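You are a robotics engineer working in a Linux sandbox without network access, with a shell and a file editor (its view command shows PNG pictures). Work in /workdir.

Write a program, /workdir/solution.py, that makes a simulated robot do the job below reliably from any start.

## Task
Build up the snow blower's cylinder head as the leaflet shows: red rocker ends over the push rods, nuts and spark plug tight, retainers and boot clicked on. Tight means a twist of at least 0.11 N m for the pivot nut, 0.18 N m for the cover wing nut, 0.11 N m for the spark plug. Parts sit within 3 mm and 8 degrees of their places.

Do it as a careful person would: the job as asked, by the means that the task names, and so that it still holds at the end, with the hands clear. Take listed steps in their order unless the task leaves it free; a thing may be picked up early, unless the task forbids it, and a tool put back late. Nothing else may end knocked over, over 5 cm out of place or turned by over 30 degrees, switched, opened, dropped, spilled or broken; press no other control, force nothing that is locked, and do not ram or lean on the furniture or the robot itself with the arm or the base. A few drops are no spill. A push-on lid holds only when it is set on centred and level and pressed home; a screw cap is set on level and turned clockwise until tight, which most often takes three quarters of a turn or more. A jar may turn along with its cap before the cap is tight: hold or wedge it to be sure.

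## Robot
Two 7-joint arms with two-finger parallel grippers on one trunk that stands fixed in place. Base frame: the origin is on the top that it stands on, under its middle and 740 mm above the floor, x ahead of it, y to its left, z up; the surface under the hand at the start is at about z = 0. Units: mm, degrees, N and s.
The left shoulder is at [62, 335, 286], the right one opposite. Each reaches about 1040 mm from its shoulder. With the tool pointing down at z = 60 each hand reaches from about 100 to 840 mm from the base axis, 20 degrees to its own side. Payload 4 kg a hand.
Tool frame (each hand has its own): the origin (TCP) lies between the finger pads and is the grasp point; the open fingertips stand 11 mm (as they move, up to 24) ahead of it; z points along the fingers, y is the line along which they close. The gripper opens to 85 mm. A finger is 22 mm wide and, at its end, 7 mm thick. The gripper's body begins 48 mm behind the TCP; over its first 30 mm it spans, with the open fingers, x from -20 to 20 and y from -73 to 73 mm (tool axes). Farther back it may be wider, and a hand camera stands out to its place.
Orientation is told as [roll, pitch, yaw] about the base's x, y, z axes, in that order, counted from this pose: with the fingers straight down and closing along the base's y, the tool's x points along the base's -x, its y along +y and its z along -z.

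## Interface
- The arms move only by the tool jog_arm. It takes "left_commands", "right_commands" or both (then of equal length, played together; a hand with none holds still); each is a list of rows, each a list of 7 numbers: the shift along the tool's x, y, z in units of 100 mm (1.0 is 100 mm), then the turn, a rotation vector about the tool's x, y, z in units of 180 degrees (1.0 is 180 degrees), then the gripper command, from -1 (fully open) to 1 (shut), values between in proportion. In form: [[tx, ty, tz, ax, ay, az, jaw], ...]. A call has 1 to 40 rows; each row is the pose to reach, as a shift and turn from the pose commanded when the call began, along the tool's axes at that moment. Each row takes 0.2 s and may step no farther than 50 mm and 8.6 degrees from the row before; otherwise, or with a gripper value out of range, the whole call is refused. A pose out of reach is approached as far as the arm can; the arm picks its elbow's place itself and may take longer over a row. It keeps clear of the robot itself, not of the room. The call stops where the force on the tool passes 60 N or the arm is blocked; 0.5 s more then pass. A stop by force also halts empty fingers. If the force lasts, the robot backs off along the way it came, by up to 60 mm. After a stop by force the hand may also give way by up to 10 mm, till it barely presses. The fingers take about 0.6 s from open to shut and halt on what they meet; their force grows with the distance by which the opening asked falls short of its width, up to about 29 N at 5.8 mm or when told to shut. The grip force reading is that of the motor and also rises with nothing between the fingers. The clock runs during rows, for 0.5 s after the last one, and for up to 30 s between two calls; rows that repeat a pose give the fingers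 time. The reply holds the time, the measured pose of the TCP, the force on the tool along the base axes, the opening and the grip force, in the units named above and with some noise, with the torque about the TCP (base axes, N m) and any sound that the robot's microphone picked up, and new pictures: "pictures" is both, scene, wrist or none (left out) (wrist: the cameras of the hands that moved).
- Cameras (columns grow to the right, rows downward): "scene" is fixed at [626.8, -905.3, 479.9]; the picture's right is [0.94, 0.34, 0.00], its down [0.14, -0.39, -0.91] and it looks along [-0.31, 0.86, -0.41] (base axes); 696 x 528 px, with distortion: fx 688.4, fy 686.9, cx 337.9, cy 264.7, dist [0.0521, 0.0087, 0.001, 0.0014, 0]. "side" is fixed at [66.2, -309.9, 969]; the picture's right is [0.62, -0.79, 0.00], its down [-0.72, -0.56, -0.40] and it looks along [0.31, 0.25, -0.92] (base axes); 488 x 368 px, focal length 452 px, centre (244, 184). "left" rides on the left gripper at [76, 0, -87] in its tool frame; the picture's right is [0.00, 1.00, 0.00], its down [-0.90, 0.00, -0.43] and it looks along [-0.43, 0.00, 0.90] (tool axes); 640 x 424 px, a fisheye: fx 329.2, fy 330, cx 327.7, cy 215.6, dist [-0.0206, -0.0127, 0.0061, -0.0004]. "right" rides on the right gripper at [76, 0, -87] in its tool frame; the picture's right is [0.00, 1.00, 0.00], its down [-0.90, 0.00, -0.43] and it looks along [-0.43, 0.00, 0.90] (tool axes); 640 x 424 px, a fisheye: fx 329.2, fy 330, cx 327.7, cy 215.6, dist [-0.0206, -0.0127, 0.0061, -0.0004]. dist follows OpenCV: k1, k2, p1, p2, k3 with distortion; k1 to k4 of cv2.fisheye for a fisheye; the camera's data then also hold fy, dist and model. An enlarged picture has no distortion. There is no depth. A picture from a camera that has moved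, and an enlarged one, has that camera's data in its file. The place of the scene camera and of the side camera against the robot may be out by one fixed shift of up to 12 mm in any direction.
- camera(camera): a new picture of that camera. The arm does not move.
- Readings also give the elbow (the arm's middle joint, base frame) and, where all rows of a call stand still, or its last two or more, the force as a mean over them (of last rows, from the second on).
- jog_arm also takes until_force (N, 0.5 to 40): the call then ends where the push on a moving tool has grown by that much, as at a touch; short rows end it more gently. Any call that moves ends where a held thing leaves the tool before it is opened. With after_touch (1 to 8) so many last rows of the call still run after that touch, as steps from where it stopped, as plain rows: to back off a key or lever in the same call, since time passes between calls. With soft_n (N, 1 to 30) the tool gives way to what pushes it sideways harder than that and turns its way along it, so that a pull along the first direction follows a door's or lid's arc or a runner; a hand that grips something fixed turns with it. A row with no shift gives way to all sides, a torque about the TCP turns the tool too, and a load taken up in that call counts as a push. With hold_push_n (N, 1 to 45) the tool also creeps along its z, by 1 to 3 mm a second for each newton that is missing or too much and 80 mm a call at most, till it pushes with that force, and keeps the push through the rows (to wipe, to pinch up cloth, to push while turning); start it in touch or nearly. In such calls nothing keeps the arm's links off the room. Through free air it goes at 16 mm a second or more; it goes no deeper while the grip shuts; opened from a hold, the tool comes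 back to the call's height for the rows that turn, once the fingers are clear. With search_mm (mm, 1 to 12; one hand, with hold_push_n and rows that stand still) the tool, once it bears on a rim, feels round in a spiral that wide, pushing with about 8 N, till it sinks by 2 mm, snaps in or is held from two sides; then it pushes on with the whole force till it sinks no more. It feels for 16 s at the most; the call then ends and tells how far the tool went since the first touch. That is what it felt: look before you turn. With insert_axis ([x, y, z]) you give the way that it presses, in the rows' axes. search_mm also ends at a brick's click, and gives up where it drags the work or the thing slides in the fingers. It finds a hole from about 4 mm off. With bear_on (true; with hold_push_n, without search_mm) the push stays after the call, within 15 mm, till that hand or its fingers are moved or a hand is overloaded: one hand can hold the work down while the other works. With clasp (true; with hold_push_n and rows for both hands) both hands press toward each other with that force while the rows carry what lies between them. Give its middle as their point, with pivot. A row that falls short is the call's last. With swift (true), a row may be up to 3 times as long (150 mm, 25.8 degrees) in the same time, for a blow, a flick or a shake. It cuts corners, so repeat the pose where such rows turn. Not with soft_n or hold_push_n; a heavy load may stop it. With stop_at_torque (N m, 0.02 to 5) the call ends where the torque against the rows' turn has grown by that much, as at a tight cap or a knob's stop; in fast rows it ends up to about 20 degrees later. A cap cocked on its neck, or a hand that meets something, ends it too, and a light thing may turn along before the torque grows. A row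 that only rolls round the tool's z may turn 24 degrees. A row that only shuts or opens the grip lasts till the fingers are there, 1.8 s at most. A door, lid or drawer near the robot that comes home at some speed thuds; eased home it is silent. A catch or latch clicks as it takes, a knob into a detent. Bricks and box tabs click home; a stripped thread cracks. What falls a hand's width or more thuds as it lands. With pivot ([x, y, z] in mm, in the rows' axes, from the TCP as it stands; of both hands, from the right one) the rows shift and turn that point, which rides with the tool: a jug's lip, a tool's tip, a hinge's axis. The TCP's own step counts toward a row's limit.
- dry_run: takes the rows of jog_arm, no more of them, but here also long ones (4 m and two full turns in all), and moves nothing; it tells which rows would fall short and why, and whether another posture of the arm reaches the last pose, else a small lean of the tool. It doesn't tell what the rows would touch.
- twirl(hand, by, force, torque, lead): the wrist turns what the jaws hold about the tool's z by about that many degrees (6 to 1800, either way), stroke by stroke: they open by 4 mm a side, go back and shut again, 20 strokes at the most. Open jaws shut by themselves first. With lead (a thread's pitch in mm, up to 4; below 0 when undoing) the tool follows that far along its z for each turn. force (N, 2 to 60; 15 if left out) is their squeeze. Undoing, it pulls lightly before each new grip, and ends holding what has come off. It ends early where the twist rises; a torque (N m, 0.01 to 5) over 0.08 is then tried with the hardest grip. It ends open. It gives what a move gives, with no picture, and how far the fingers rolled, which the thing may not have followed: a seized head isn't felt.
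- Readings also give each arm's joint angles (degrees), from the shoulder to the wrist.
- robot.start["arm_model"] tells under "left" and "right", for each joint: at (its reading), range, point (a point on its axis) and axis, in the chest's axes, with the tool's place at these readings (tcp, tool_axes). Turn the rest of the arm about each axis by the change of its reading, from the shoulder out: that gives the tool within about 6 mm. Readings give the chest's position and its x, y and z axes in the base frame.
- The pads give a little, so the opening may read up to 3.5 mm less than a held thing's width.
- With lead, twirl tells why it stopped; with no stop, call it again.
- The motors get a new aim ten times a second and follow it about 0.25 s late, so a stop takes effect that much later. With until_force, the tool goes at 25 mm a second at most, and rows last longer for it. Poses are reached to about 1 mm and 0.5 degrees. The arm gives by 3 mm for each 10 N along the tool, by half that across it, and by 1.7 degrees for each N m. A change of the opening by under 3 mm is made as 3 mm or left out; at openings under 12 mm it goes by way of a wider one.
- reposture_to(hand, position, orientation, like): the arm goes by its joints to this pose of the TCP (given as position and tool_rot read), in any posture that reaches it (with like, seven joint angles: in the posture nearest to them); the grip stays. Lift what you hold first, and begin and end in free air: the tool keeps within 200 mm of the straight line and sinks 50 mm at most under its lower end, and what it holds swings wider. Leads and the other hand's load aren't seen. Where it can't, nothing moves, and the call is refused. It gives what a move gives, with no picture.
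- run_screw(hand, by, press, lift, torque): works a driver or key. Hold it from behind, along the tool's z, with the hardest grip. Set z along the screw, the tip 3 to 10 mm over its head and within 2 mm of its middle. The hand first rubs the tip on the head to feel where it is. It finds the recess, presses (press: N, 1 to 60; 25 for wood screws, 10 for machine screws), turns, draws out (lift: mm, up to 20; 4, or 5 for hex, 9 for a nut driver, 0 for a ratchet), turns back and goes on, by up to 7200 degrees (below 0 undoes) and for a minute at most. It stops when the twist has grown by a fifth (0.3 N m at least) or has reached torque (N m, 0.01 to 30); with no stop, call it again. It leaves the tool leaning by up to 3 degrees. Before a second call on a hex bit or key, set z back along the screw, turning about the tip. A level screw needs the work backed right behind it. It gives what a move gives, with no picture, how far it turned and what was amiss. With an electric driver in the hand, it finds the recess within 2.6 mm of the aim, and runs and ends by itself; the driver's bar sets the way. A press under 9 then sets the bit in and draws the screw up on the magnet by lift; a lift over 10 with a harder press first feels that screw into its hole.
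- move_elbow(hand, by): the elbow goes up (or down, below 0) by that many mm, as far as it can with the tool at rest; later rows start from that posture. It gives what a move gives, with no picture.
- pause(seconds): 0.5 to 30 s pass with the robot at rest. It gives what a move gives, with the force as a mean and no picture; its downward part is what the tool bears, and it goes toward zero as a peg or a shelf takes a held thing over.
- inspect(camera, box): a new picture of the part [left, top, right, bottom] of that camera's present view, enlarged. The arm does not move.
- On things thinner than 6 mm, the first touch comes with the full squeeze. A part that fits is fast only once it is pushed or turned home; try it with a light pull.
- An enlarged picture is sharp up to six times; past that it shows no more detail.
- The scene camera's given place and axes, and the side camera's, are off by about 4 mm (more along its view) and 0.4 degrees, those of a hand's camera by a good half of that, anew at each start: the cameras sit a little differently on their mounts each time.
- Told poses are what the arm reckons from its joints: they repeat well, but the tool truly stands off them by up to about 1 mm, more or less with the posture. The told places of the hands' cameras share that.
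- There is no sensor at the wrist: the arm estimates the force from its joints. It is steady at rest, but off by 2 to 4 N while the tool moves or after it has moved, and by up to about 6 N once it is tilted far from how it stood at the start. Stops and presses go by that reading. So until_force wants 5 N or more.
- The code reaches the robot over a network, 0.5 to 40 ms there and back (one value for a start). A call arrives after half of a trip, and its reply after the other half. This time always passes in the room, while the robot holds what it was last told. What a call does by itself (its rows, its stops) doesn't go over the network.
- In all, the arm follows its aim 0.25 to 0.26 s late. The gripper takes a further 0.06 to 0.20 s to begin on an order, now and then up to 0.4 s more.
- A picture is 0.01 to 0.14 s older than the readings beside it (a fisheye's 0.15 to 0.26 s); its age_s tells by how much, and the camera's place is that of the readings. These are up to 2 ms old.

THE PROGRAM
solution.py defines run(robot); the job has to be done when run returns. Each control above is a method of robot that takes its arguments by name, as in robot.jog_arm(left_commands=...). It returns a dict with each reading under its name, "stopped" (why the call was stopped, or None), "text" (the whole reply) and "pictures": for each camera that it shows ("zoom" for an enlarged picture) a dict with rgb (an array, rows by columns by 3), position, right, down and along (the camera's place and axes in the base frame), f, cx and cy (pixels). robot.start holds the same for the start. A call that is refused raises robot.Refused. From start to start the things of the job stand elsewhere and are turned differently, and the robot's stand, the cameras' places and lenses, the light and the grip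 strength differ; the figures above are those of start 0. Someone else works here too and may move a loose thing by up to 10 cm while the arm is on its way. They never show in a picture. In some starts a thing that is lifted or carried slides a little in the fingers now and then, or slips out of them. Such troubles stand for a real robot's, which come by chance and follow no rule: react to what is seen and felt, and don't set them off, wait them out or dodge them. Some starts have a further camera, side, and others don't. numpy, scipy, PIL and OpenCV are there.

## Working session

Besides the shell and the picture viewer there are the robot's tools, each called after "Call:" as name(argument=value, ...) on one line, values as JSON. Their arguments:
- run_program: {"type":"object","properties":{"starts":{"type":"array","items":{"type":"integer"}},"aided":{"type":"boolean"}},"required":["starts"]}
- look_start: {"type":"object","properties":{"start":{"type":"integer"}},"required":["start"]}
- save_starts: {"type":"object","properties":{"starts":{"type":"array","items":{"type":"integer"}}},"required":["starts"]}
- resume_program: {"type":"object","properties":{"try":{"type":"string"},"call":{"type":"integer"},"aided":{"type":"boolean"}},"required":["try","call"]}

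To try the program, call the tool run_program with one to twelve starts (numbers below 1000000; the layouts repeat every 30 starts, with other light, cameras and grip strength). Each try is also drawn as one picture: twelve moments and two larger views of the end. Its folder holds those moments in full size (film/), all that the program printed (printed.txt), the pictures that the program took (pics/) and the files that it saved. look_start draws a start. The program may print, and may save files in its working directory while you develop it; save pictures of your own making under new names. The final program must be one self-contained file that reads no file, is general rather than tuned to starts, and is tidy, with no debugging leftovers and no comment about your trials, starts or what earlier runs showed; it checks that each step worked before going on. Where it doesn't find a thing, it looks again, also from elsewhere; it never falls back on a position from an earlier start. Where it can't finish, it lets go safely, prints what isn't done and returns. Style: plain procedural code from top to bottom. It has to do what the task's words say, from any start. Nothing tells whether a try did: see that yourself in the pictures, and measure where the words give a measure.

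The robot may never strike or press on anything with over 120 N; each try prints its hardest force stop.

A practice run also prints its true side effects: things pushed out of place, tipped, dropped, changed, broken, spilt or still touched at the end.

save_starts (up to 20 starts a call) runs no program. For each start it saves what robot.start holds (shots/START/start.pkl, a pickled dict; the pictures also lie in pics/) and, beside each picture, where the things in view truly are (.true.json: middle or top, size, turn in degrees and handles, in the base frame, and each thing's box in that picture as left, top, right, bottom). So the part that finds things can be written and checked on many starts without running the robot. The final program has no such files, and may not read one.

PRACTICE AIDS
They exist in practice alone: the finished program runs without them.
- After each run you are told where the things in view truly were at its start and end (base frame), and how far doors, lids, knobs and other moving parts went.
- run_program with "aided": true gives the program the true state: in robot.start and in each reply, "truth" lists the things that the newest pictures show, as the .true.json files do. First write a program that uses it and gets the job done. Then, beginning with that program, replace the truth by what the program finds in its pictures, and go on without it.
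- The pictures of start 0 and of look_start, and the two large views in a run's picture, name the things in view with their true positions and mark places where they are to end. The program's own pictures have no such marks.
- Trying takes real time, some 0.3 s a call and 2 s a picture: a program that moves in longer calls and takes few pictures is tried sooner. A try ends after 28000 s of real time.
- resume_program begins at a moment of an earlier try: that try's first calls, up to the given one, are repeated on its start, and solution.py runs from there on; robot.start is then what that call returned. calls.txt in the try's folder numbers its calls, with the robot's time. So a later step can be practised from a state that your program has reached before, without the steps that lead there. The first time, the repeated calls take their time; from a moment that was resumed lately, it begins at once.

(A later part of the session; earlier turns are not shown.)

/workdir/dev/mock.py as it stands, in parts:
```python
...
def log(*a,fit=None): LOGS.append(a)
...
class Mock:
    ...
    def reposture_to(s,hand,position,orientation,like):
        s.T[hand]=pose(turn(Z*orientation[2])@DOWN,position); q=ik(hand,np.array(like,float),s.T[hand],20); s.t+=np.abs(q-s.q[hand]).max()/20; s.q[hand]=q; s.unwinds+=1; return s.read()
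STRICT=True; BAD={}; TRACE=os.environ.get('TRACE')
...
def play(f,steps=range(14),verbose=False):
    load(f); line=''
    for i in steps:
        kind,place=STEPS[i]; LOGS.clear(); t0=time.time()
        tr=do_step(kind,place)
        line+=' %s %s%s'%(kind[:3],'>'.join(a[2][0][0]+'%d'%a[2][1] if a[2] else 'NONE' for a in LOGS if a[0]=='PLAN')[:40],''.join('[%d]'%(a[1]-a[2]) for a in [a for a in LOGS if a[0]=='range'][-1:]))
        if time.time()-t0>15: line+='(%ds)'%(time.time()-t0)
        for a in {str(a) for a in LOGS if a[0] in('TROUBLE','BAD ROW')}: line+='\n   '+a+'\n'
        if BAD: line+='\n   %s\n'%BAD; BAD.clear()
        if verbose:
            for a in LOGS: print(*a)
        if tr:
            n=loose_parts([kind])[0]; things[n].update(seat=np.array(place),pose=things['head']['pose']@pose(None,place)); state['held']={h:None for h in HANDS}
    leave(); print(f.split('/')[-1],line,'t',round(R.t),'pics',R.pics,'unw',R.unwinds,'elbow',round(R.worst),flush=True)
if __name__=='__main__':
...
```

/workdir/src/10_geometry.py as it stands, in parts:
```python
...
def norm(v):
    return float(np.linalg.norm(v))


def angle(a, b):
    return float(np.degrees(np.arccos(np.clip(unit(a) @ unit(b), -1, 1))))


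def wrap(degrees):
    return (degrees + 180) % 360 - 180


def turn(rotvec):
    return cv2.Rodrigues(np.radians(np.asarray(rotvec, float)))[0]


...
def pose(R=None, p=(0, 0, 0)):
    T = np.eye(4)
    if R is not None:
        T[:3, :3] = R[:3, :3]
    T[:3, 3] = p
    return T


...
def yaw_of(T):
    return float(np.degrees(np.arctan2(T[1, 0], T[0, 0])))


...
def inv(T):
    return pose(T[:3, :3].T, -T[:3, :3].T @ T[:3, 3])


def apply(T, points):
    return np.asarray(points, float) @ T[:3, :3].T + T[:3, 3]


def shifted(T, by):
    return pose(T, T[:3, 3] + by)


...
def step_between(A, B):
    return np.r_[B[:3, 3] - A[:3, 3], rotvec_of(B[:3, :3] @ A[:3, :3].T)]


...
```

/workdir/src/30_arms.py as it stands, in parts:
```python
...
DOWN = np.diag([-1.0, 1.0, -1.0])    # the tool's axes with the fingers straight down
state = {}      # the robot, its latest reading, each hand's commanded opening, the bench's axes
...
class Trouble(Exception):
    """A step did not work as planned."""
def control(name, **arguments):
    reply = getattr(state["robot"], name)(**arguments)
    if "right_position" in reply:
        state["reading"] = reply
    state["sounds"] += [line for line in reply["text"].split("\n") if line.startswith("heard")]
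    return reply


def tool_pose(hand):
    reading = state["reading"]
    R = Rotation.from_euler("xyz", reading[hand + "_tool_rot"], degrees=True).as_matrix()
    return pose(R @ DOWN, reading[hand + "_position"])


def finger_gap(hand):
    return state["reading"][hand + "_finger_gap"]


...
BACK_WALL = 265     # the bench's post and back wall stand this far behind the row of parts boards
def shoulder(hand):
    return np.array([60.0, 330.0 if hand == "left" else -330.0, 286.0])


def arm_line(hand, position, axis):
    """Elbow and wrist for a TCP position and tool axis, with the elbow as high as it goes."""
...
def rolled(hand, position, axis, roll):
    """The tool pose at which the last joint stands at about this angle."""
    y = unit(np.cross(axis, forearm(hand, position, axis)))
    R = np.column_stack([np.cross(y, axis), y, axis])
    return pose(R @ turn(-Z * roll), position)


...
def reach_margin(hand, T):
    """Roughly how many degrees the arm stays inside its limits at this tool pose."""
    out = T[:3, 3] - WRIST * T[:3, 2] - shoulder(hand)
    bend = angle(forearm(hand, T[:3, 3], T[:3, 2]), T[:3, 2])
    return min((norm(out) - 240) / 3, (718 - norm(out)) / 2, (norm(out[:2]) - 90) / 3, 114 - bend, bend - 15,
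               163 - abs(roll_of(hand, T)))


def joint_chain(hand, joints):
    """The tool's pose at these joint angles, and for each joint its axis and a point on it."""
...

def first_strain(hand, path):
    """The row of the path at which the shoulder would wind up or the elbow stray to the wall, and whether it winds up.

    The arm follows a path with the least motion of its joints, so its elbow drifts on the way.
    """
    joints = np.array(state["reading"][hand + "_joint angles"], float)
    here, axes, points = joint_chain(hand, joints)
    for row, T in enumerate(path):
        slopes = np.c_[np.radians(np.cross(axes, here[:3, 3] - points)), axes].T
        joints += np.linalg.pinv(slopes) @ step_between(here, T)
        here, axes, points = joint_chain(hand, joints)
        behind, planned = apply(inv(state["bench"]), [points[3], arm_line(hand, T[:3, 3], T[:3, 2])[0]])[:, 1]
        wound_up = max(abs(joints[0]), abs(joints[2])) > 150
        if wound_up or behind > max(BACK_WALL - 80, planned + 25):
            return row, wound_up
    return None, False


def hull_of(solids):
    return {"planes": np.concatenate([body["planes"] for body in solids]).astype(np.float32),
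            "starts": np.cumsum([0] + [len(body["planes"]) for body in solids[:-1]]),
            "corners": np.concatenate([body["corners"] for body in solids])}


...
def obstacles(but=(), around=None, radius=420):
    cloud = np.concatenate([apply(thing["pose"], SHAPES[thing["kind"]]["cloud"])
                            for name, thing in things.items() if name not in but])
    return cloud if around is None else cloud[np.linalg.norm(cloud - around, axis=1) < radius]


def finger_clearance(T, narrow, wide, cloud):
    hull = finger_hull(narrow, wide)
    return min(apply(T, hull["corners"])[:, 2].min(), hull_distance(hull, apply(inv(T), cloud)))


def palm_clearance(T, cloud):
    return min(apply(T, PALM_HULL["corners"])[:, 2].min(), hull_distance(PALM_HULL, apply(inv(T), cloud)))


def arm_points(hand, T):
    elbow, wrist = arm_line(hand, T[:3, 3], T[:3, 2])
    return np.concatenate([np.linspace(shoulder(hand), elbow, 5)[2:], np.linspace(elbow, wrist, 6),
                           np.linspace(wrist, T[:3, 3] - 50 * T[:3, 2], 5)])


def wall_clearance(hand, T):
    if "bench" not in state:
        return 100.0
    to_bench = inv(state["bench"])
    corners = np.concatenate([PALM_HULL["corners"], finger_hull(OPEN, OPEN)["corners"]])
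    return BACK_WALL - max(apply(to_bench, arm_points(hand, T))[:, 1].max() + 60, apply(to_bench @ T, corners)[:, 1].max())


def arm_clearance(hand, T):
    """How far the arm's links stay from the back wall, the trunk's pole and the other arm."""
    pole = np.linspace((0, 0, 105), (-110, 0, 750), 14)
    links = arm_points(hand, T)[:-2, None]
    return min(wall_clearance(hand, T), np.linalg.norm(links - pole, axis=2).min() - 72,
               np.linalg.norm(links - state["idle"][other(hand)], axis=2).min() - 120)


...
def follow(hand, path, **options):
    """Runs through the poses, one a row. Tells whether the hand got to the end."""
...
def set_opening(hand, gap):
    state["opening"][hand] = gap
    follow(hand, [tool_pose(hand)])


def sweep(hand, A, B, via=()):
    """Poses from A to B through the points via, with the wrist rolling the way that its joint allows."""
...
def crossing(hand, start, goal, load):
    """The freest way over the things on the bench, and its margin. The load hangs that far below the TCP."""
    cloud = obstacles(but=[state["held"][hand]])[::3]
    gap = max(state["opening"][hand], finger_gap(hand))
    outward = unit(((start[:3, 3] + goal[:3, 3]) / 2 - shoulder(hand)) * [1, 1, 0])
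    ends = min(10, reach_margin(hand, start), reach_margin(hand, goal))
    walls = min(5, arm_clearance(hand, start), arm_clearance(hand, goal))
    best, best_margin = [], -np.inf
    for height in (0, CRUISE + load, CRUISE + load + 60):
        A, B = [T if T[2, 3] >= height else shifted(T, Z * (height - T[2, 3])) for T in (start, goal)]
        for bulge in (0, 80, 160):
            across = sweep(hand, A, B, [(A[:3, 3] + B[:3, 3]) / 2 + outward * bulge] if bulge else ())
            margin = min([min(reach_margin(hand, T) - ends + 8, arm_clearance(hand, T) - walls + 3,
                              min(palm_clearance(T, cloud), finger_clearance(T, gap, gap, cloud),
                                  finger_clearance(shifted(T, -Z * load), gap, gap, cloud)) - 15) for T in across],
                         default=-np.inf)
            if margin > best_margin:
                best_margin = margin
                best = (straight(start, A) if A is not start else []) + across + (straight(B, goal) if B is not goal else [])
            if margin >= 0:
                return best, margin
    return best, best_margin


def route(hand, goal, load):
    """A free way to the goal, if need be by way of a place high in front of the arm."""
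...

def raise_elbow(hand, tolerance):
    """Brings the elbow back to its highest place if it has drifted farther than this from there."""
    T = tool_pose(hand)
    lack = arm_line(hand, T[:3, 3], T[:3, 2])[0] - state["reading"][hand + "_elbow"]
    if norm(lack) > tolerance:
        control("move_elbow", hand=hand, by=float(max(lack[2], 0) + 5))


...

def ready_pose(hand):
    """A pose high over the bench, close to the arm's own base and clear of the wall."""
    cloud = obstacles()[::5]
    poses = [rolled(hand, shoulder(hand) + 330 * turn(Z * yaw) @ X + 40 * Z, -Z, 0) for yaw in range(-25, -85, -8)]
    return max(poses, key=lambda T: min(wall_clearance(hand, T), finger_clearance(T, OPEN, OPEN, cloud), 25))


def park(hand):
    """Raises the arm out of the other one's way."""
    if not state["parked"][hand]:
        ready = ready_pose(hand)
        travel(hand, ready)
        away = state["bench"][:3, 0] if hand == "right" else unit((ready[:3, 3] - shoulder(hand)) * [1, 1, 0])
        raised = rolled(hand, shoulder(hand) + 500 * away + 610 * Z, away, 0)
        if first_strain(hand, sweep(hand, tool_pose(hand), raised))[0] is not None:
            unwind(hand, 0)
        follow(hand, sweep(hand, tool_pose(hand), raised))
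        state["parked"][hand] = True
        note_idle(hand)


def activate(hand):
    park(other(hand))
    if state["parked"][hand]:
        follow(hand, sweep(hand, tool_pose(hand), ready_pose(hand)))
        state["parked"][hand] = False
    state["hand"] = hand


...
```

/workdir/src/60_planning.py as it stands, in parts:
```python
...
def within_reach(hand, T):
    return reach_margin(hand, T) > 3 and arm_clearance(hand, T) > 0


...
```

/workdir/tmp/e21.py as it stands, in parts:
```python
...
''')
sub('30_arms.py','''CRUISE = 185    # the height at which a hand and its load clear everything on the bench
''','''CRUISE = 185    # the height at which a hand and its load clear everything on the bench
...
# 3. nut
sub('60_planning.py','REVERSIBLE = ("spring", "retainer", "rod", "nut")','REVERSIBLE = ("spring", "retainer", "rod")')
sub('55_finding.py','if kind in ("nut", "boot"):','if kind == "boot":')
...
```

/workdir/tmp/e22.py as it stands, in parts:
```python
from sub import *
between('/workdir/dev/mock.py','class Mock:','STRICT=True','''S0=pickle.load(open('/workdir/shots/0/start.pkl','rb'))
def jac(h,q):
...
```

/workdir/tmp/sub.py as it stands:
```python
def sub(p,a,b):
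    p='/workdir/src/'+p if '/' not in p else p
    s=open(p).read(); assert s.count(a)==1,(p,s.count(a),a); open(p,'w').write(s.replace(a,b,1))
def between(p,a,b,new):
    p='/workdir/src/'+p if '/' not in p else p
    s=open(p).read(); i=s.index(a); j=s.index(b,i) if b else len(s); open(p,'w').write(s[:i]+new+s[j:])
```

```bash
cd /workdir; for k in 13 24; do grep -B2 -A1 "leant" runs/021_start$k/log.txt | grep -v inspect | sed -E 's/ F \[.*\] g [0-9. ]*/ /' | cut -c1-200; echo; done; grep -h "leant" runs/0{0,1}*/log.txt | sed -E 's/ F \[.*\] g [0-9. ]*/ /' | cut -c1-200 | head; grep -l leant runs/*/log.txt | tr '\n' ' '
```

```text
#10 move_elbow left {'by': 12.14143838320274} t 16.4 p [344.6, 38.9, 303.5] r [0.0, 0.0, 0.0] q [18, 18, -37, 90, 11, 76, 124] 
#11 move_elbow left {'by': 12.14143838320274} t 17.3 p [344.6, 38.9, 303.5] r [0.0, 0.0, 0.0] q [18, 18, -37, 90, 11, 76, 124] 
#12 jog_arm left {'left_commands': 7} t 18.8 p [350.4, -42.4, 251.9] r [-1.9, 18.5, 13.7] q [21, 35, -35, 78, 2, 78, 113] ['the left upper arm leant on something, up to 54 N', 'stopped in row 5 (left 
SHUNNED the left hand was stopped on its way [358.67 -74.81 222.84]
#13 move_elbow left {'by': 21.161498043861002} t 19.9 p [350.3, -42.3, 252.1] r [-1.9, 18.5, 13.7] q [27, 33, -24, 78, -4, 79, 118] ['the left upper arm leant on something, up to 36 N']
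#14 move_elbow left {'by': 13.06492243805269} t 20.8 p [350.4, -42.2, 252.1] r [-2.0, 18.5, 13.7] q [27, 33, -25, 78, -4, 79, 118] 

#11 move_elbow left {'by': 11.464352358021983} t 16.7 p [344.6, 26.1, 261.6] r [-2.2, 3.3, 5.7] q [22, 20, -31, 93, 7, 69, 121] 
#12 move_elbow left {'by': 11.464352358021983} t 17.5 p [344.6, 26.1, 261.6] r [-2.2, 3.3, 5.7] q [22, 20, -31, 93, 7, 69, 121] 
#13 jog_arm left {'left_commands': 8} t 19.6 p [331.3, -60.2, 226.8] r [-0.4, 27.6, 39.6] q [20, 33, -29, 88, -14, 65, 102] ['the left upper arm leant on something, up to 38 N']
#14 move_elbow left {'by': 16.549669244585516} t 20.6 p [331.9, -59.0, 223.1] r [0.2, 27.9, 40.0] q [22, 32, -24, 89, -16, 66, 104] ['the left upper arm leant on something, up to 39 N']

#8 jog_arm left {'left_commands': 7} t 16.4 p [353.7, -39.5, 254.5] r [-1.6, 18.2, 14.5] q [24, 34, -30, 77, -1, 79, 115] ['the left upper arm leant on something, up to 35 N', 'stopped in row 5 (left 
#530 jog_arm left {'left_commands': 21} t 875.1 p [99.6, -147.5, 68.2] r [21.1, 28.1, 69.4] q [35, 52, -44, 108, -2, 26, 53] ['the left upper arm leant on something, up to 57 N', 'stopped in row 16 (l
#531 jog_arm left {'left_commands': 3} t 876.5 p [97.8, -147.5, 68.5] r [21.0, 28.2, 68.8] q [36, 52, -44, 108, -2, 26, 53] ['the left upper arm leant on something, up to 53 N', 'stopped in row 3 (lef
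#532 jog_arm left {'left_commands': 7} t 878.5 p [98.1, -147.8, 185.8] r [21.2, 28.4, 68.8] q [31, 40, -51, 103, -6, 42, 49] ['the left upper arm leant on something, up to 25 N']
runs/019_start13/log.txt runs/019_start28/log.txt runs/020_start0/log.txt runs/021_start13/log.txt runs/021_start24/log.txt 
```

```bash
cd /workdir; ls shots/13/pics shots/24/pics | tr '\n' ' '; python3 - <<'EOF'
import cv2,numpy as np
ims=[cv2.imread('/workdir/shots/%d/pics/000_scene.png'%k) for k in (13,24,15,17)]
ims=[cv2.resize(i,(600,450)) for i in ims]
cv2.imwrite('/workdir/tmp/m.png',np.vstack([np.hstack(ims[:2]),np.hstack(ims[2:])]))
EOF
```

```text
shots/13/pics: 000_left.json 000_left.png 000_left.true.json 000_right.json 000_right.png 000_right.true.json 000_scene.json 000_scene.png 000_scene.true.json 000_side.json 000_side.png 000_side.true.json  shots/24/pics: 000_left.json 000_left.png 000_left.true.json 000_right.json 000_right.png 000_right.true.json 000_scene.json 000_scene.png 000_scene.true.json 000_side.json 000_side.png 000_side.true.json 
```

View /workdir/tmp/m.png

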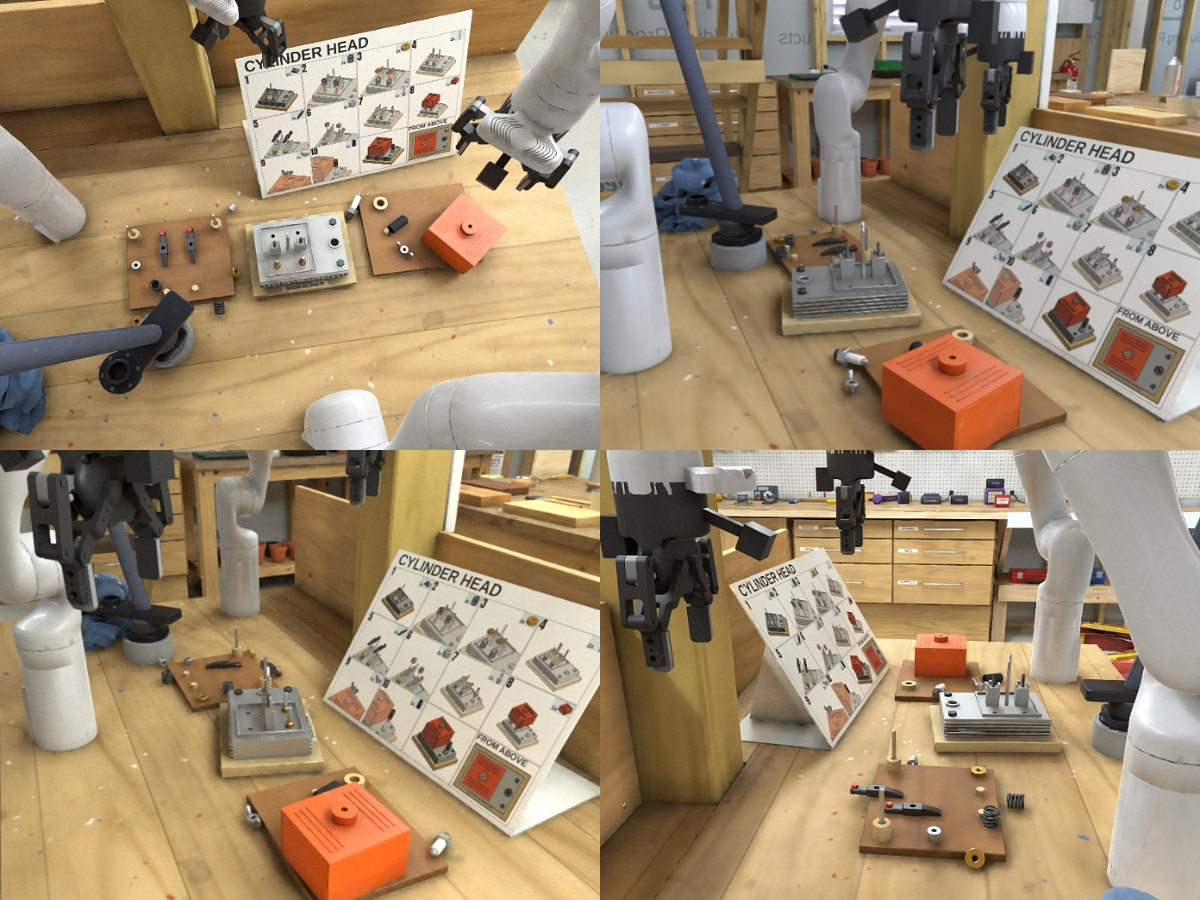

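```bash
cd /workdir; grep -B1 -E "reposture|move_elbow" runs/020_start0/log.txt | grep -v -e inspect -e '^--' | sed -E 's/ F \[.*\] g [0-9. ]*/ /; s/np.float64//g; s/([0-9]\.[0-9])[0-9]+/\1/g; s/.position.: \[[^]]*\], //' | cut -c1-250 | head -30; cat dev/x8.py | head -40
```

```text
#1 reposture_to left {'orientation': [0.0, 0.0, 140.0], 'like': [-136.5, 7.0, -180.0, 92.3, 8.6e-16, 94.6, -3.4]} t 2.3 p [430.0, 82.3, 373.5] r [-3.5, 3.7, 11.6] q [9, 22, -33, 71, 7, 90, 128] ['the left forearm leant on something, up to 42 N', 'sto
#2 reposture_to left {'orientation': [-90.0, 88.6, 59.0], 'like': [-147.7, 21.0, -180.0, 67.3, 1.8, 43.6, 0.0]} t 3.9 p [425.7, 75.8, 380.2] r [-5.6, 4.1, 14.8] q [5, 21, -38, 72, 6, 89, 124] ['the left forearm leant on something, up to 40 N', 'stopp
#3 reposture_to right {'orientation': [0.0, 0.0, -18.4], 'like': [-75.0, 18.2, -117.4, 95.4, 16.1, 93.0, 118.8]} t 5.9 p [324.2, -244.3, 392.4] r [0.1, 0.0, -18.7] q [-68, 20, -111, 94, 18, 93, 118] ['the left forearm leant on something, up to 5 N']
#4 reposture_to right {'orientation': [0.0, 0.0, -162.1], 'like': [-50.4, 18.4, -111.9, 97.1, 17.0, 90.0, -44.7]} t 14.6 p [289.3, -153.1, 376.0] r [0.1, 0.0, -162.2] q [-47, 16, -104, 96, 16, 89, -40] 
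#5 reposture_to right {'orientation': [0.0, 0.0, 118.7], 'like': [21.7, 20.4, -80.4, 87.5, 20.1, 88.9, -163.2]} t 21.4 p [130.6, 31.9, 365.6] r [0.2, 0.1, 119.0] q [27, 20, -72, 86, 19, 88, -160] ['the left forearm leant on something, up to 4 N']
#6 reposture_to right {'orientation': [0.0, 45.0, 145.1], 'like': [18.1, 22.0, -92.1, 118.2, 41.7, 106.5, -157.7]} t 23.4 p [241.5, -163.3, 323.7] r [0.2, 45.0, 145.5] q [22, 19, -83, 117, 43, 103, -153] 
#7 reposture_to right {'orientation': [0.0, 0.0, -165.1], 'like': [-29.6, 26.1, -56.4, 66.9, 21.7, 97.3, -6.1]} t 31.6 p [512.2, -309.8, 394.6] r [0.1, 0.1, -165.1] q [-28, 27, -54, 66, 22, 97, -6] 
#8 reposture_to right {'orientation': [0.0, 0.0, -174.2], 'like': [15.7, 24.8, -69.8, 96.2, 23.9, 75.9, -84.0]} t 36.4 p [231.0, 22.9, 282.5] r [-0.2, 0.0, -174.1] q [18, 27, -68, 95, 26, 76, -84] 
#9 reposture_to right {'orientation': [0.0, 0.0, -174.2], 'like': [15.4, 25.2, -68.2, 95.0, 24.1, 76.2, -81.8]} t 37.2 p [245.5, 23.4, 282.3] r [-0.2, -0.1, -174.1] q [17, 27, -66, 94, 25, 76, -82] 
#10 reposture_to right {'orientation': [0.0, 0.0, -29.7], 'like': [-43.5, 19.0, -91.3, 91.5, 19.0, 88.9, 102.0]} t 47.2 p [369.3, -191.2, 368.6] r [0.2, 0.0, -29.8] q [-39, 21, -88, 90, 21, 89, 102] 
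#11 reposture_to right {'orientation': [0.0, 0.0, 22.4], 'like': [14.0, 20.4, -86.1, 95.7, 20.5, 83.2, 100.0]} t 50.4 p [136.3, 10.7, 334.0] r [-0.2, 0.2, 22.3] q [18, 24, -84, 94, 24, 84, 98] 
#12 reposture_to right {'orientation': [0.0, 0.0, 22.4], 'like': [77.4, 5.5, -3.6e-15, 95.7, -0.0, 78.7, 124.9]} t 54.8 p [136.0, 10.4, 334.0] r [0.1, 0.1, 22.4] q [73, 6, -4, 96, 0, 79, 125] ['the left forearm leant on something, up to 6 N']
#13 reposture_to right {'orientation': [-6.3e-15, 20.0, -57.6], 'like': [-45.7, 29.7, -54.3, 75.1, 5.8, 95.6, 115.8]} t 60.8 p [461.4, -356.5, 343.4] r [-0.3, 19.8, -57.6] q [-44, 31, -52, 74, 6, 96, 116] 
#14 reposture_to right {'orientation': [6.3e-15, 45.0, -71.1], 'like': [-61.5, 28.7, -58.9, 87.5, -17.0, 94.5, 112.1]} t 62.6 p [392.8, -303.0, 370.7] r [0.2, 44.8, -70.8] q [-60, 30, -57, 86, -17, 95, 113] 
#15 reposture_to right {'orientation': [-3.1e-15, 45.0, -49.9], 'like': [-15.7, 27.1, -69.7, 116.7, -25.9, 47.5, 97.0]} t 65.7 p [196.3, 33.2, 271.5] r [0.1, 44.9, -49.8] q [-14, 29, -68, 115, -24, 47, 96] 
#16 reposture_to right {'orientation': [0.0, 45.0, -127.5], 'like': [-155.8, 24.2, -137.7, 138.7, -35.5, 48.3, 91.6]} t 72.3 p [308.6, -257.2, 298.1] r [0.1, 45.3, -127.3] q [-147, 26, -127, 138, -31, 47, 91] 
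#17 reposture_to right {'orientation': [0.0, 45.0, -127.5], 'like': [-148.3, 23.5, -133.3, 137.5, -34.8, 45.5, 89.6]} t 73.4 p [323.8, -257.7, 298.2] r [-0.2, 44.9, -127.5] q [-141, 25, -124, 136, -30, 45, 89] 
#18 reposture_to right {'orientation': [0.0, 19.9, 77.4], 'like': [-29.1, 22.1, -72.2, 84.4, 32.8, 104.8, -143.5]} t 85.6 p [408.1, -299.1, 376.8] r [0.1, 20.0, 77.7] q [-24, 21, -64, 83, 32, 103, -140] 
#19 reposture_to right {'orientation': [0.0, 20.0, 173.5], 'like': [-96.7, 18.6, -116.9, 98.5, 26.2, 72.5, -29.3]} t 92.1 p [442.2, -360.8, 394.9] r [-0.1, 19.8, 173.7] q [-92, 18, -109, 97, 26, 72, -27] 
#20 reposture_to right {'orientation': [0.0, 0.0, 8.8], 'like': [-39.3, 25.2, -65.2, 86.3, 22.9, 83.0, 162.2]} t 102.2 p [477.6, -304.4, 318.8] r [0.2, 0.1, 8.5] q [-38, 28, -66, 85, 25, 84, 161] 
#21 reposture_to right {'orientation': [0.0, 19.9, -122.2], 'like': [-58.0, 20.7, -79.5, 88.5, 8.1, 71.6, 38.3]} t 109.1 p [487.1, -251.5, 375.5] r [0.2, 20.1, -122.2] q [-54, 21, -75, 87, 8, 71, 40] 
#22 reposture_to right {'orientation': [0.0, 19.9, -122.2], 'like': [-1.7, 8.0, -1.0e-15, 88.5, -17.8, 73.6, 63.0]} t 113.1 p [487.8, -251.4, 376.3] r [-0.1, 20.2, -122.3] q [-3, 8, -1, 88, -18, 74, 63] 
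#23 reposture_to right {'orientation': [0.0, 0.0, -60.7], 'like': [-46.8, 19.3, -123.4, 102.1, 16.0, 88.8, 40.7]} t 119.0 p [218.6, -124.2, 367.4] r [0.1, 0.3, -60.9] q [-43, 20, -117, 101, 17, 88, 43] 
#24 reposture_to right {'orientation': [0.0, 0.0, 114.0], 'like': [-47.6, 24.6, -70.3, 96.4, 23.9, 76.0, -92.9]} t 126.5 p [450.7, -321.4, 283.3] r [-0.2, 0.0, 114.1] q [-45, 25, -66, 95, 24, 75, -92] 
#25 reposture_to right {'orientation': [0.0, 0.0, 114.0], 'like': [-44.1, 25.7, -66.7, 93.8, 24.1, 76.6, -92.3]} t 127.4 p [465.3, -321.1, 282.9] r [-0.1, -0.1, 114.2] q [-41, 26, -62, 92, 24, 76, -91] 
#26 reposture_to right {'orientation': [1.9e-16, 20.0, 2.0], 'like': [-27.2, 29.8, -57.4, 88.1, 15.4, 93.4, 150.0]} t 140.2 p [397.0, -263.3, 284.9] r [0.0, 20.1, 1.8] q [-26, 32, -57, 87, 17, 94, 149] 
#27 reposture_to right {'orientation': [0.0, 0.0, 136.9], 'like': [-23.9, 21.4, -89.9, 108.6, 22.5, 72.7, -116.0]} t 154.5 p [288.6, -105.1, 275.3] r [0.2, 0.0, 137.2] q [-20, 26, -89, 107, 27, 75, -120] 
#28 reposture_to right {'orientation': [0.0, 0.0, -47.7], 'like': [-51.9, 20.1, -84.8, 91.9, 20.1, 86.3, 98.3]} t 166.1 p [410.4, -269.6, 351.1] r [0.1, -0.1, -47.6] q [-48, 22, -82, 90, 22, 86, 98] 
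#29 reposture_to right {'orientation': [0.0, 20.0, 70.6], 'like': [-17.3, 28.5, -58.7, 85.6, 33.8, 97.2, -152.3]} t 179.4 p [444.3, -280.0, 307.3] r [0.4, 19.9, 70.9] q [-15, 29, -55, 84, 33, 97, -151] 
#30 reposture_to right {'orientation': [-135.0, 89.9, 0.0], 'like': [135.0, 8.5, 180.0, 60.4, 5.7e-15, 38.0, -0.0]} t 190.2 p [410.2, -679.6, 895.8] r [-46.4, 89.9, 88.6] q [115, 9, 172, 61, -19, 40, 13] ['the left forearm leant on something, up to 5
def SIDE(h): return 1 if h=='right' else -1
def fkq(hand,q):
    s=SIDE(hand); R=turn(Z*s*q[0]); p=shoulder(hand)-R@Y*12*s
    R=R@turn(Y*q[1])@turn(-Z*s*q[2]); p=p+R@(0,12.8*s,421.)
    R=R@turn(Y*q[3])@turn(-Z*s*q[4]); p=p+R@Z*314.4
    R=R@turn(Y*q[5])@turn(Z*(180-s*q[6])); return pose(R,p+R@Z*309.5)
def ikq(hand,T,sw):
    s=SIDE(hand); w=T[:3,3]-309.5*T[:3,2]-shoulder(hand); d=np.clip(norm(w),120,734); n=unit(w)
    al=(d*d+421**2-314.4**2)/(2*d); up=turn(n*sw)@unit(Z-n*n[2]); e=al*n+np.sqrt(421**2-al*al)*up
    R=np.eye(3); q=[]
    for v,sg in((e,s),(w-e,-s),(T[:3,2],-s)):
        l=R.T@unit(v); a=np.degrees(np.arctan2(l[1],l[0])); b=np.degrees(np.arccos(np.clip(l[2],-1,1))); q+=[sg*a,b]; R=R@turn(Z*a)@turn(Y*b)
    return np.array(q+[-s*wrap(yaw_of(R.T@T[:3,:3])-180)])
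def rep(hand,T,q):
    q0=np.array(state['reading'][hand+'_joint angles']); t0=state['reading']['clock']; r0=time.time()
    P=np.array([fkq(hand,q0+t*(q-q0))[:3,3] for t in np.linspace(0,1,21)]); u=unit(P[-1]-P[0]); dd=P-P[0]; al=np.clip(dd@u,0,norm(P[-1]-P[0]))
    dev=np.linalg.norm(dd-al[:,None]*u,axis=1).max(); sink=min(P[0,2],P[-1,2])-P[:,2].min()
    msg='dq %s max %d dist %d dev %d sink %d'%((q-q0).round().astype(int),np.abs(q-q0).max(),norm(P[-1]-P[0]),dev,sink)
    try:
        r=control('reposture_to',hand=hand,position=T[:3,3].tolist(),orientation=Rotation.from_matrix(T[:3,:3]@DOWN.T).as_euler('xyz',degrees=True).tolist(),like=q.tolist())
        ex=[l for l in r['text'].split('\n') if not l.startswith(('clock','left_','right_','chest ','stops so far','hardest press'))]
        print(msg,'| t %.1f real %.1f'%(r['clock']-t0,time.time()-r0),'qerr',(np.array(r[hand+'_joint angles'])-q).round().astype(int),'perr',step_between(T,tool_pose(hand)).round(1),ex)
    except state['robot'].Refused as e: print(msg,'REFUSED',e)
def run(robot):
    begin(robot); rng=np.random.default_rng(1)
    T=pose(turn(Z*140)@DOWN,(250,150,420)); rep('left',T,ikq('left',T,0))
    T=rolled('left',shoulder('left')+[330,-200,610],unit([1,-.6,0]),0); rep('left',T,ikq('left',T,0))
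    n=0
    while n<22:
        p=np.array([rng.uniform(120,520),0,rng.uniform(260,400)]); p[1]=rng.uniform(-150,60)+200-p[0]
        T=pose(turn(Z*rng.uniform(0,360))@turn(Y*rng.choice([0,0,20,45]))@DOWN,p); q=ikq('right',T,30)
        if q[3]>140 or q[5]>112 or abs(q[6])>165 or abs(q[4])>160: continue
        rep('right',T,q); n+=1
        if n%6==0: rep('right',shifted(T,X*15),ikq('right',shifted(T,X*15),30))
        if n%8==0: rep('right',T,ikq('right',T,0))
    T=rolled('right',shoulder('right')+[350,-350,610],unit([1,-1,0]),0); rep('right',T,ikq('right',T,0))
    T=rolled('right',np.array([300,-100,300.]),-Z,0); rep('right',T,ikq('right',T,30))
```

```bash
cd /workdir/dev; export OMP_NUM_THREADS=1
python3 - <<'EOF'
import sys; sys.path.insert(0,'/workdir/tmp')
from sub import *
between('30_arms.py','def first_strain','def hull_of','''def best_posture(hand, T):
    """The joint angles for this tool pose with the elbow as high as it goes."""
    side = 1 if hand == "right" else -1
    elbow, wrist = arm_line(hand, T[:3, 3], T[:3, 2])
    heading = np.degrees(np.arctan2(*(wrist - shoulder(hand))[1::-1]))
    lean = np.degrees(np.arctan2(*((elbow - shoulder(hand)) @ turn(Z * heading))[::2]))
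    bend = angle(elbow - shoulder(hand), wrist - elbow)
    R = turn(Y * -(lean + bend)) @ turn(Z * -heading) @ T[:3, :3]
    twist = np.degrees(np.arctan2(R[1, 2], R[0, 2]))
    pitch = angle(R[:, 2], Z)
    roll = yaw_of(turn(Y * -pitch) @ turn(Z * -twist) @ R) - 180
    return np.array([side * heading, lean, 0, bend, -side * twist, pitch, -side * wrap(roll)])


def postures_along(hand, path):
    """The joint angles now and after each row. The arm moves its joints as little as it can, so its elbow drifts."""
    postures = [np.array(state["reading"][hand + "_joint angles"], float)]
    for T in path:
        here, axes, points = joint_chain(hand, postures[-1])
        slopes = np.c_[np.radians(np.cross(axes, here[:3, 3] - points)), axes].T
        postures.append(postures[-1] + np.linalg.pinv(slopes) @ step_between(here, T))
    return postures


def elbow_room(hand, joints):
    return BACK_WALL - 50 - apply(inv(state["bench"]), joint_chain(hand, joints)[2][3])[1]


def is_strained(hand, joints):
    """Whether the elbow has drifted far or toward the wall, or the shoulder has wound up."""
    T, _, points = joint_chain(hand, joints)
    drift = norm(points[3] - arm_line(hand, T[:3, 3], T[:3, 2])[0])
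    return drift > (35 if elbow_room(hand, joints) < 40 else 110) or max(abs(joints[0]), abs(joints[2])) > 140


''')
between('30_arms.py','def raise_elbow','def ready_pose','''def can_straighten(hand, joints, load):
    """Whether the arm can go from these joint angles to its best posture, with the tool swinging freely meanwhile."""
    T = joint_chain(hand, joints)[0]
    goal = best_posture(hand, T)
    if np.abs(goal - joints)[:3].max() < 12 or np.abs(goal).max() > 170:
        return False
    cloud = obstacles([state["held"][hand]], T[:3, 3])[::3]
    gap = max(state["opening"][hand], finger_gap(hand))
    for between in np.linspace(joints, goal, 10)[1:-1]:
        A = joint_chain(hand, between)[0]
        if (norm(A[:3, 3] - T[:3, 3]) > 120 or A[2, 3] < T[2, 3] - 35 or room_round(A, gap, load, cloud) < 14
                or elbow_room(hand, between) < min(0, elbow_room(hand, joints)) or wall_clearance(hand, A) < -5):
            return False
    return True


def drive(hand, path, load=0):
    """Follows a long path, with halts to straighten the arm's posture before it gets strained."""
    for _ in range(4):
        postures = postures_along(hand, path)
        first = next((row for row, joints in enumerate(postures) if is_strained(hand, joints)), None)
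        rows = [] if first is None else [*range(first - 1, -1, -1), *range(first, len(postures))]
        halt = next((row for row in rows if can_straighten(hand, postures[row], load)), None)
        if halt is None or not follow(hand, path[:halt] + path[halt - 1:halt]):
            break
        T, path = tool_pose(hand), path[halt:]
        log("straighten", hand, postures[halt].round())
        control("reposture_to", hand=hand, position=T[:3, 3].tolist(), like=best_posture(hand, T).tolist(),
                orientation=Rotation.from_matrix(T[:3, :3] @ DOWN).as_euler("xyz", degrees=True).tolist())
    if state["reading"]["stopped"] or not follow(hand, path + path[-1:]):
        raise Trouble("the %s hand was stopped on its way" % hand)


def travel(hand, goal, load=0, opening=None):
    """Takes the hand to the goal by a free way. The fingers narrow to the opening as it sets out, or widen at the goal."""
    path = route(hand, goal, load)
    if opening is not None:
        state["opening"][hand] = min(opening, state["opening"][hand])
    drive(hand, path + [goal], load)
    if opening is not None and opening > state["opening"][hand]:
        set_opening(hand, opening)


''')
sub('30_arms.py','''        if halt is None or not follow(hand, path[:halt] + path[halt - 1:halt]):
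            break
''','''        if halt is None:
            break
        arrive(hand, path[:halt])
''')
sub('30_arms.py','''    if state["reading"]["stopped"] or not follow(hand, path + path[-1:]):
        raise Trouble("the %s hand was stopped on its way" % hand)
''','''    arrive(hand, path)
''')
sub('30_arms.py','''def drive(hand''','''def arrive(hand, path):
    if not follow(hand, path + path[-1:]):
        raise Trouble("the %s hand was stopped on its way" % hand)


def drive(hand''')
sub('30_arms.py','''def arm_points(''','''def room_round(T, gap, load, cloud):
    """The clearance of the hand and of a load that hangs this far below the TCP."""
    return min(palm_clearance(T, cloud), finger_clearance(T, gap, gap, cloud),
               finger_clearance(shifted(T, -Z * load), gap, gap, cloud))


def arm_points(''')
sub('30_arms.py','''                              min(palm_clearance(T, cloud), finger_clearance(T, gap, gap, cloud),
                                  finger_clearance(shifted(T, -Z * load), gap, gap, cloud)) - 15) for T in across],
                         default=-np.inf)''','''                              room_round(T, gap, load, cloud) - 15) for T in across], default=-np.inf)''')
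between('30_arms.py','        raised = rolled(','        state["parked"][hand] = True','''        drive(hand, sweep(hand, tool_pose(hand), rolled(hand, shoulder(hand) + 500 * away + 610 * Z, away, 0)))
''')
sub('30_arms.py','follow(hand, sweep(hand, tool_pose(hand), ready_pose(hand)))','drive(hand, sweep(hand, tool_pose(hand), ready_pose(hand)))')
sub('/workdir/dev/mock.py',"s.T[hand]=pose(turn(Z*orientation[2])@DOWN,position)","s.T[hand]=pose(Rotation.from_euler('xyz',orientation,degrees=True).as_matrix()@DOWN,position)")
sub('/workdir/dev/mock.py',"s.q[hand]=q; s.unwinds+=1;","assert norm(q-like)<25,(q,like); s.q[hand]=q; s.unwinds+=1;")
EOF
(python3 mock.py worlds/0 worlds/1 worlds/13 2>&1 | cut -c1-400) > ../tmp/a0.txt 2>&1 & (python3 mock.py worlds/5 worlds/8 worlds/24 2>&1 | cut -c1-400) > ../tmp/a1.txt 2>&1; wait; cat ../tmp/a0.txt ../tmp/a1.txt
```

```text
0  spr r1 spr r1 ret r2>l1 ret l1 rod l1 rod l1 roc l1 roc l2>l1
   {'wall left glide<pick_up': 242, 'wall left pick_up': 253}
 nut r1[84] nut r1[84] plu r2>r1[296]
   {'limit right q7 glide<set_down': 176}
 cov r1 win r1[296] boo r3>r2>r1 t 893 pics 160 unw 6 elbow 253
1  spr l1 spr l1 ret l1 ret l2>l1 rod l1 rod l1 roc l2>r1 roc r1 nut r3>l2>l1[84]
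   {'limit left q7 arrive<drive<travel<set_down': 183, 'limit left q7 glide<set_down': 190, 'limit left q7 rise<set_down': 189}
 nut l1[84] plu r3>r2>r1[296] cov r1 win r1[296] boo r2>r1 t 1004 pics 168 unw 7 elbow 196
13  spr r2>r1
   {'limit right q4 arrive<drive<travel<set_down': 146, 'limit right q7 arrive<drive<travel<set_down': 185, 'limit right q7 glide<set_down': 192, 'limit right q7 rise<set_down': 191, 'limit right q7 arrive<drive<travel<look_at<examine<next_move': 181}
 spr r1 ret r2>l1 ret NONE>NONE>NONE>NONE>NONE>NONE>NONE>NONE(18s)
   ('TROUBLE', 'there is no way to grasp the retainer')
 rod r1 rod r1 roc r1 roc r1 nut r1[84] nut r3>r2>r1[80]
   {'limit right q7 glide<set_down': 180, 'limit right q7 rise<set_down': 179}
 plu l2>r1[296] cov r1 win r1[296] boo r2>r1
   {'limit right q7 arrive<drive<travel<set_down': 183, 'limit right q7 glide<set_down': 191, 'limit right q7 rise<set_down': 190, 'limit right q7 arrive<drive<travel<look_at<examine<next_move': 180}
 t 1139 pics 162 unw 15 elbow 183
5  spr r1 spr r2>l1
   {'limit right q7 arrive<drive<travel<set_down': 191, 'limit right q7 glide<set_down': 198, 'limit right q7 rise<set_down': 197, 'limit right q7 arrive<drive<travel<park<activate<examine<next': 181}
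 ret l1 ret l1 rod l1 rod l1 roc l1 roc l1 nut l1[84] nut l1[80] plu r2>r1[296]
   {'limit right q7 arrive<drive<travel<set_down': 177, 'limit right q7 glide<set_down': 185, 'limit right q7 rise<set_down': 184}
 cov r1 win r1[296] boo r3>r2>r1
   {'limit right q7 arrive<drive<travel<set_down': 188, 'limit right q7 glide<set_down': 196, 'limit right q7 rise<set_down': 195, 'limit right q7 arrive<drive<travel<look_at<examine<next_move': 184}
 t 936 pics 156 unw 16 elbow 194
8  spr r1 spr r1 ret r2>l1 ret r1 rod r1 rod r1 roc r1 roc r1 nut r2>l1[84]
   {'limit right q7 glide<set_down': 185, 'limit right q7 rise<set_down': 184}
 nut l1[80] plu l2>r1[296](23s)
   {'wall left glide<pick_up': 222}
 cov r1 win r1[296] boo r2>r1
   {'limit right q7 arrive<drive<travel<set_down': 184, 'limit right q7 glide<set_down': 194, 'limit right q7 rise<set_down': 193, 'limit right q7 arrive<drive<travel<look_at<examine<next_move': 180}
 t 967 pics 156 unw 14 elbow 222
24  spr r1 spr r2>l1 ret l1 ret r1 rod r1 rod r1 roc r1 roc r1 nut r1[84] nut r3>r2>r1[84] plu r3>l2>r1[296] cov r1 win r1[296] boo r2>r1
   {'limit right q7 arrive<drive<travel<set_down': 178, 'limit right q7 glide<set_down': 185, 'limit right q7 rise<set_down': 184}
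 t 1023 pics 164 unw 15 elbow 171
```

```bash
cd /workdir/dev; export OMP_NUM_THREADS=1
python3 - <<'EOF'
import sys; sys.path.insert(0,'/workdir/tmp')
from sub import *
sub('60_planning.py','''    return reach_margin(hand, T) > 3 and arm_clearance(hand, T) > 0
''','''    if reach_margin(hand, T) < 3 or arm_clearance(hand, T) < 0:
        return False
    joints = best_posture(hand, T)
    return joints[5] < 28 or abs(joints[6]) < 160
''')
EOF
cat > ../tmp/t.py <<'EOF'
import sys; sys.path.insert(0,'/workdir/dev')
from mock import *
import mock
_f=mock.follow
def follow(hand,path,**k):
    r=_f(hand,path,**k)
    if hand=='left' and abs(path[-1][0,3]-289)<60 and path[-1][1,3]>0:
        q=mock.R.q[hand]; T=path[-1]; print(len(path),T[:3,3],T[:3,2],q.round(),best_posture(hand,T).round(),round(elbow_room(hand,q)),round(elbow_room(hand,best_posture(hand,T))),is_strained(hand,q),can_straighten(hand,q,0))
    return r
mock.follow=follow
play('worlds/0',range(0,8))
EOF
python3 ../tmp/t.py | cut -c1-250 | tail -12
```

```text
7 [281.47  43.79 134.99] [ 0.1   0.18 -0.98] [ 66.  25.   7. 112.  10.  49.  54.] [ 61.  25.   0. 112.  13.  50.  50.] 151 135 False False
1 [281.47  43.79 134.99] [ 0.1   0.18 -0.98] [ 66.  25.   7. 112.  10.  49.  54.] [ 61.  25.   0. 112.  13.  50.  50.] 151 135 False False
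13 [275.1   61.29 134.99] [ 0.2  -0.07 -0.98] [ 48.  15. -12. 129.  23.  28. 122.] [ 58.  15.   0. 129.  16.  27. 128.] 92 110 False False
30 [289.    63.8   79.66] [-0.03 -0.36 -0.93] [ 29.  26.  -5. 136. -64.  18.  40.] [ 33.  26.   0. 136. -67.  20.  43.] 35 49 False False
3 [289.    63.8   46.66] [-0.03 -0.36 -0.93] [ 18.  34. -19. 137. -85.   8.  63.] [ 33.  32.   0. 137. -88.  18.  66.] -18 40 True False
3 [289.    63.8   34.66] [-0.03 -0.36 -0.93] [  20.   36.  -17.  137. -103.    9.   81.] [ 33.  34.   0. 137. -97.  19.  74.] -16 37 True False
1 [289.    63.8   34.66] [-0.03 -0.36 -0.93] [  20.   36.  -17.  137. -103.    9.   81.] [ 33.  34.   0. 137. -97.  19.  74.] -16 37 True False
6 [289.    63.8   79.66] [-0.03 -0.36 -0.93] [ 27.  26.  -7. 135. -63.  17.  39.] [ 33.  26.   0. 136. -67.  20.  43.] 31 49 False False
14 [309.05 113.5  326.  ] [ 0.  0. -1.] [ 37.   3.  -4. 100.   0.  77.   0.] [ 41.   3.   0. 100.   0.  77.   0.] 83 85 False False
0  spr r1 spr r1 ret r2>l1 ret l1 rod l1 rod l1 roc l1 roc l2>l1
   {'wall left glide<pick_up': 242, 'wall left pick_up': 253}
 t 300 pics 76 unw 2 elbow 253
```

```bash
cd /workdir/dev; export OMP_NUM_THREADS=1
python3 - <<'EOF'
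import sys; sys.path.insert(0,'/workdir/tmp')
from sub import *
sub('60_planning.py','''    return joints[5] < 28 or abs(joints[6]) < 160
''','''    return elbow_room(hand, joints) > 65 and (joints[5] < 28 or abs(joints[6]) < 160)
''')
sub('/workdir/dev/mock.py',"        if BAD: line+='\\n   %s\\n'%BAD; BAD.clear()\n","")
sub('/workdir/dev/mock.py',"'elbow',round(R.worst),flush=True)","'elbow',round(R.worst),{k[:30]:v for k,v in BAD.items() if v>186},flush=True); BAD.clear()")
sub('/workdir/dev/mock.py',"line+='\\n   '+a+'\\n'","line+=' !!'+a[10:60]")
sub('/workdir/dev/mock.py',"if a[0]=='PLAN')[:40]","if a[0]=='PLAN').replace('NONE>'*7,'')[:40]")
EOF
cat > allmock.sh <<'EOF'
#!/bin/bash
cd /workdir/dev; export OMP_NUM_THREADS=1
for k in ${@:-$(seq 0 29)}; do echo worlds/$k; done | xargs -P2 -n1 python3 mock.py 2>&1 | sed -E 's/ (spr|ret|rod|roc|nut|plu|cov|win|boo) ([rl])1 / \2 /g; s/ (spr|ret|rod|roc|nut|plu|cov|win|boo) ([rl])1 / \2 /g' | cut -c1-330 > ../tmp/all.txt; sort -n ../tmp/all.txt
EOF
chmod +x allmock.sh; time ./allmock.sh
```

```text
Still running in the background as job /tmp/bash_jobs.1000/6964b8657589 (pid 6667).
```

```bash
cd /workdir; sleep 200; cat tmp/all.txt | wc -l; ps aux | grep mock.py | head -4 | cut -c1-150
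```

```text
0
agent     6674  0.0  0.0   3528  2384 ?        S    18:47   0:00 xargs -P2 -n1 python3 mock.py
agent     7050  0.0  0.0   4320  2648 ?        S    19:11   0:00 grep mock.py
```

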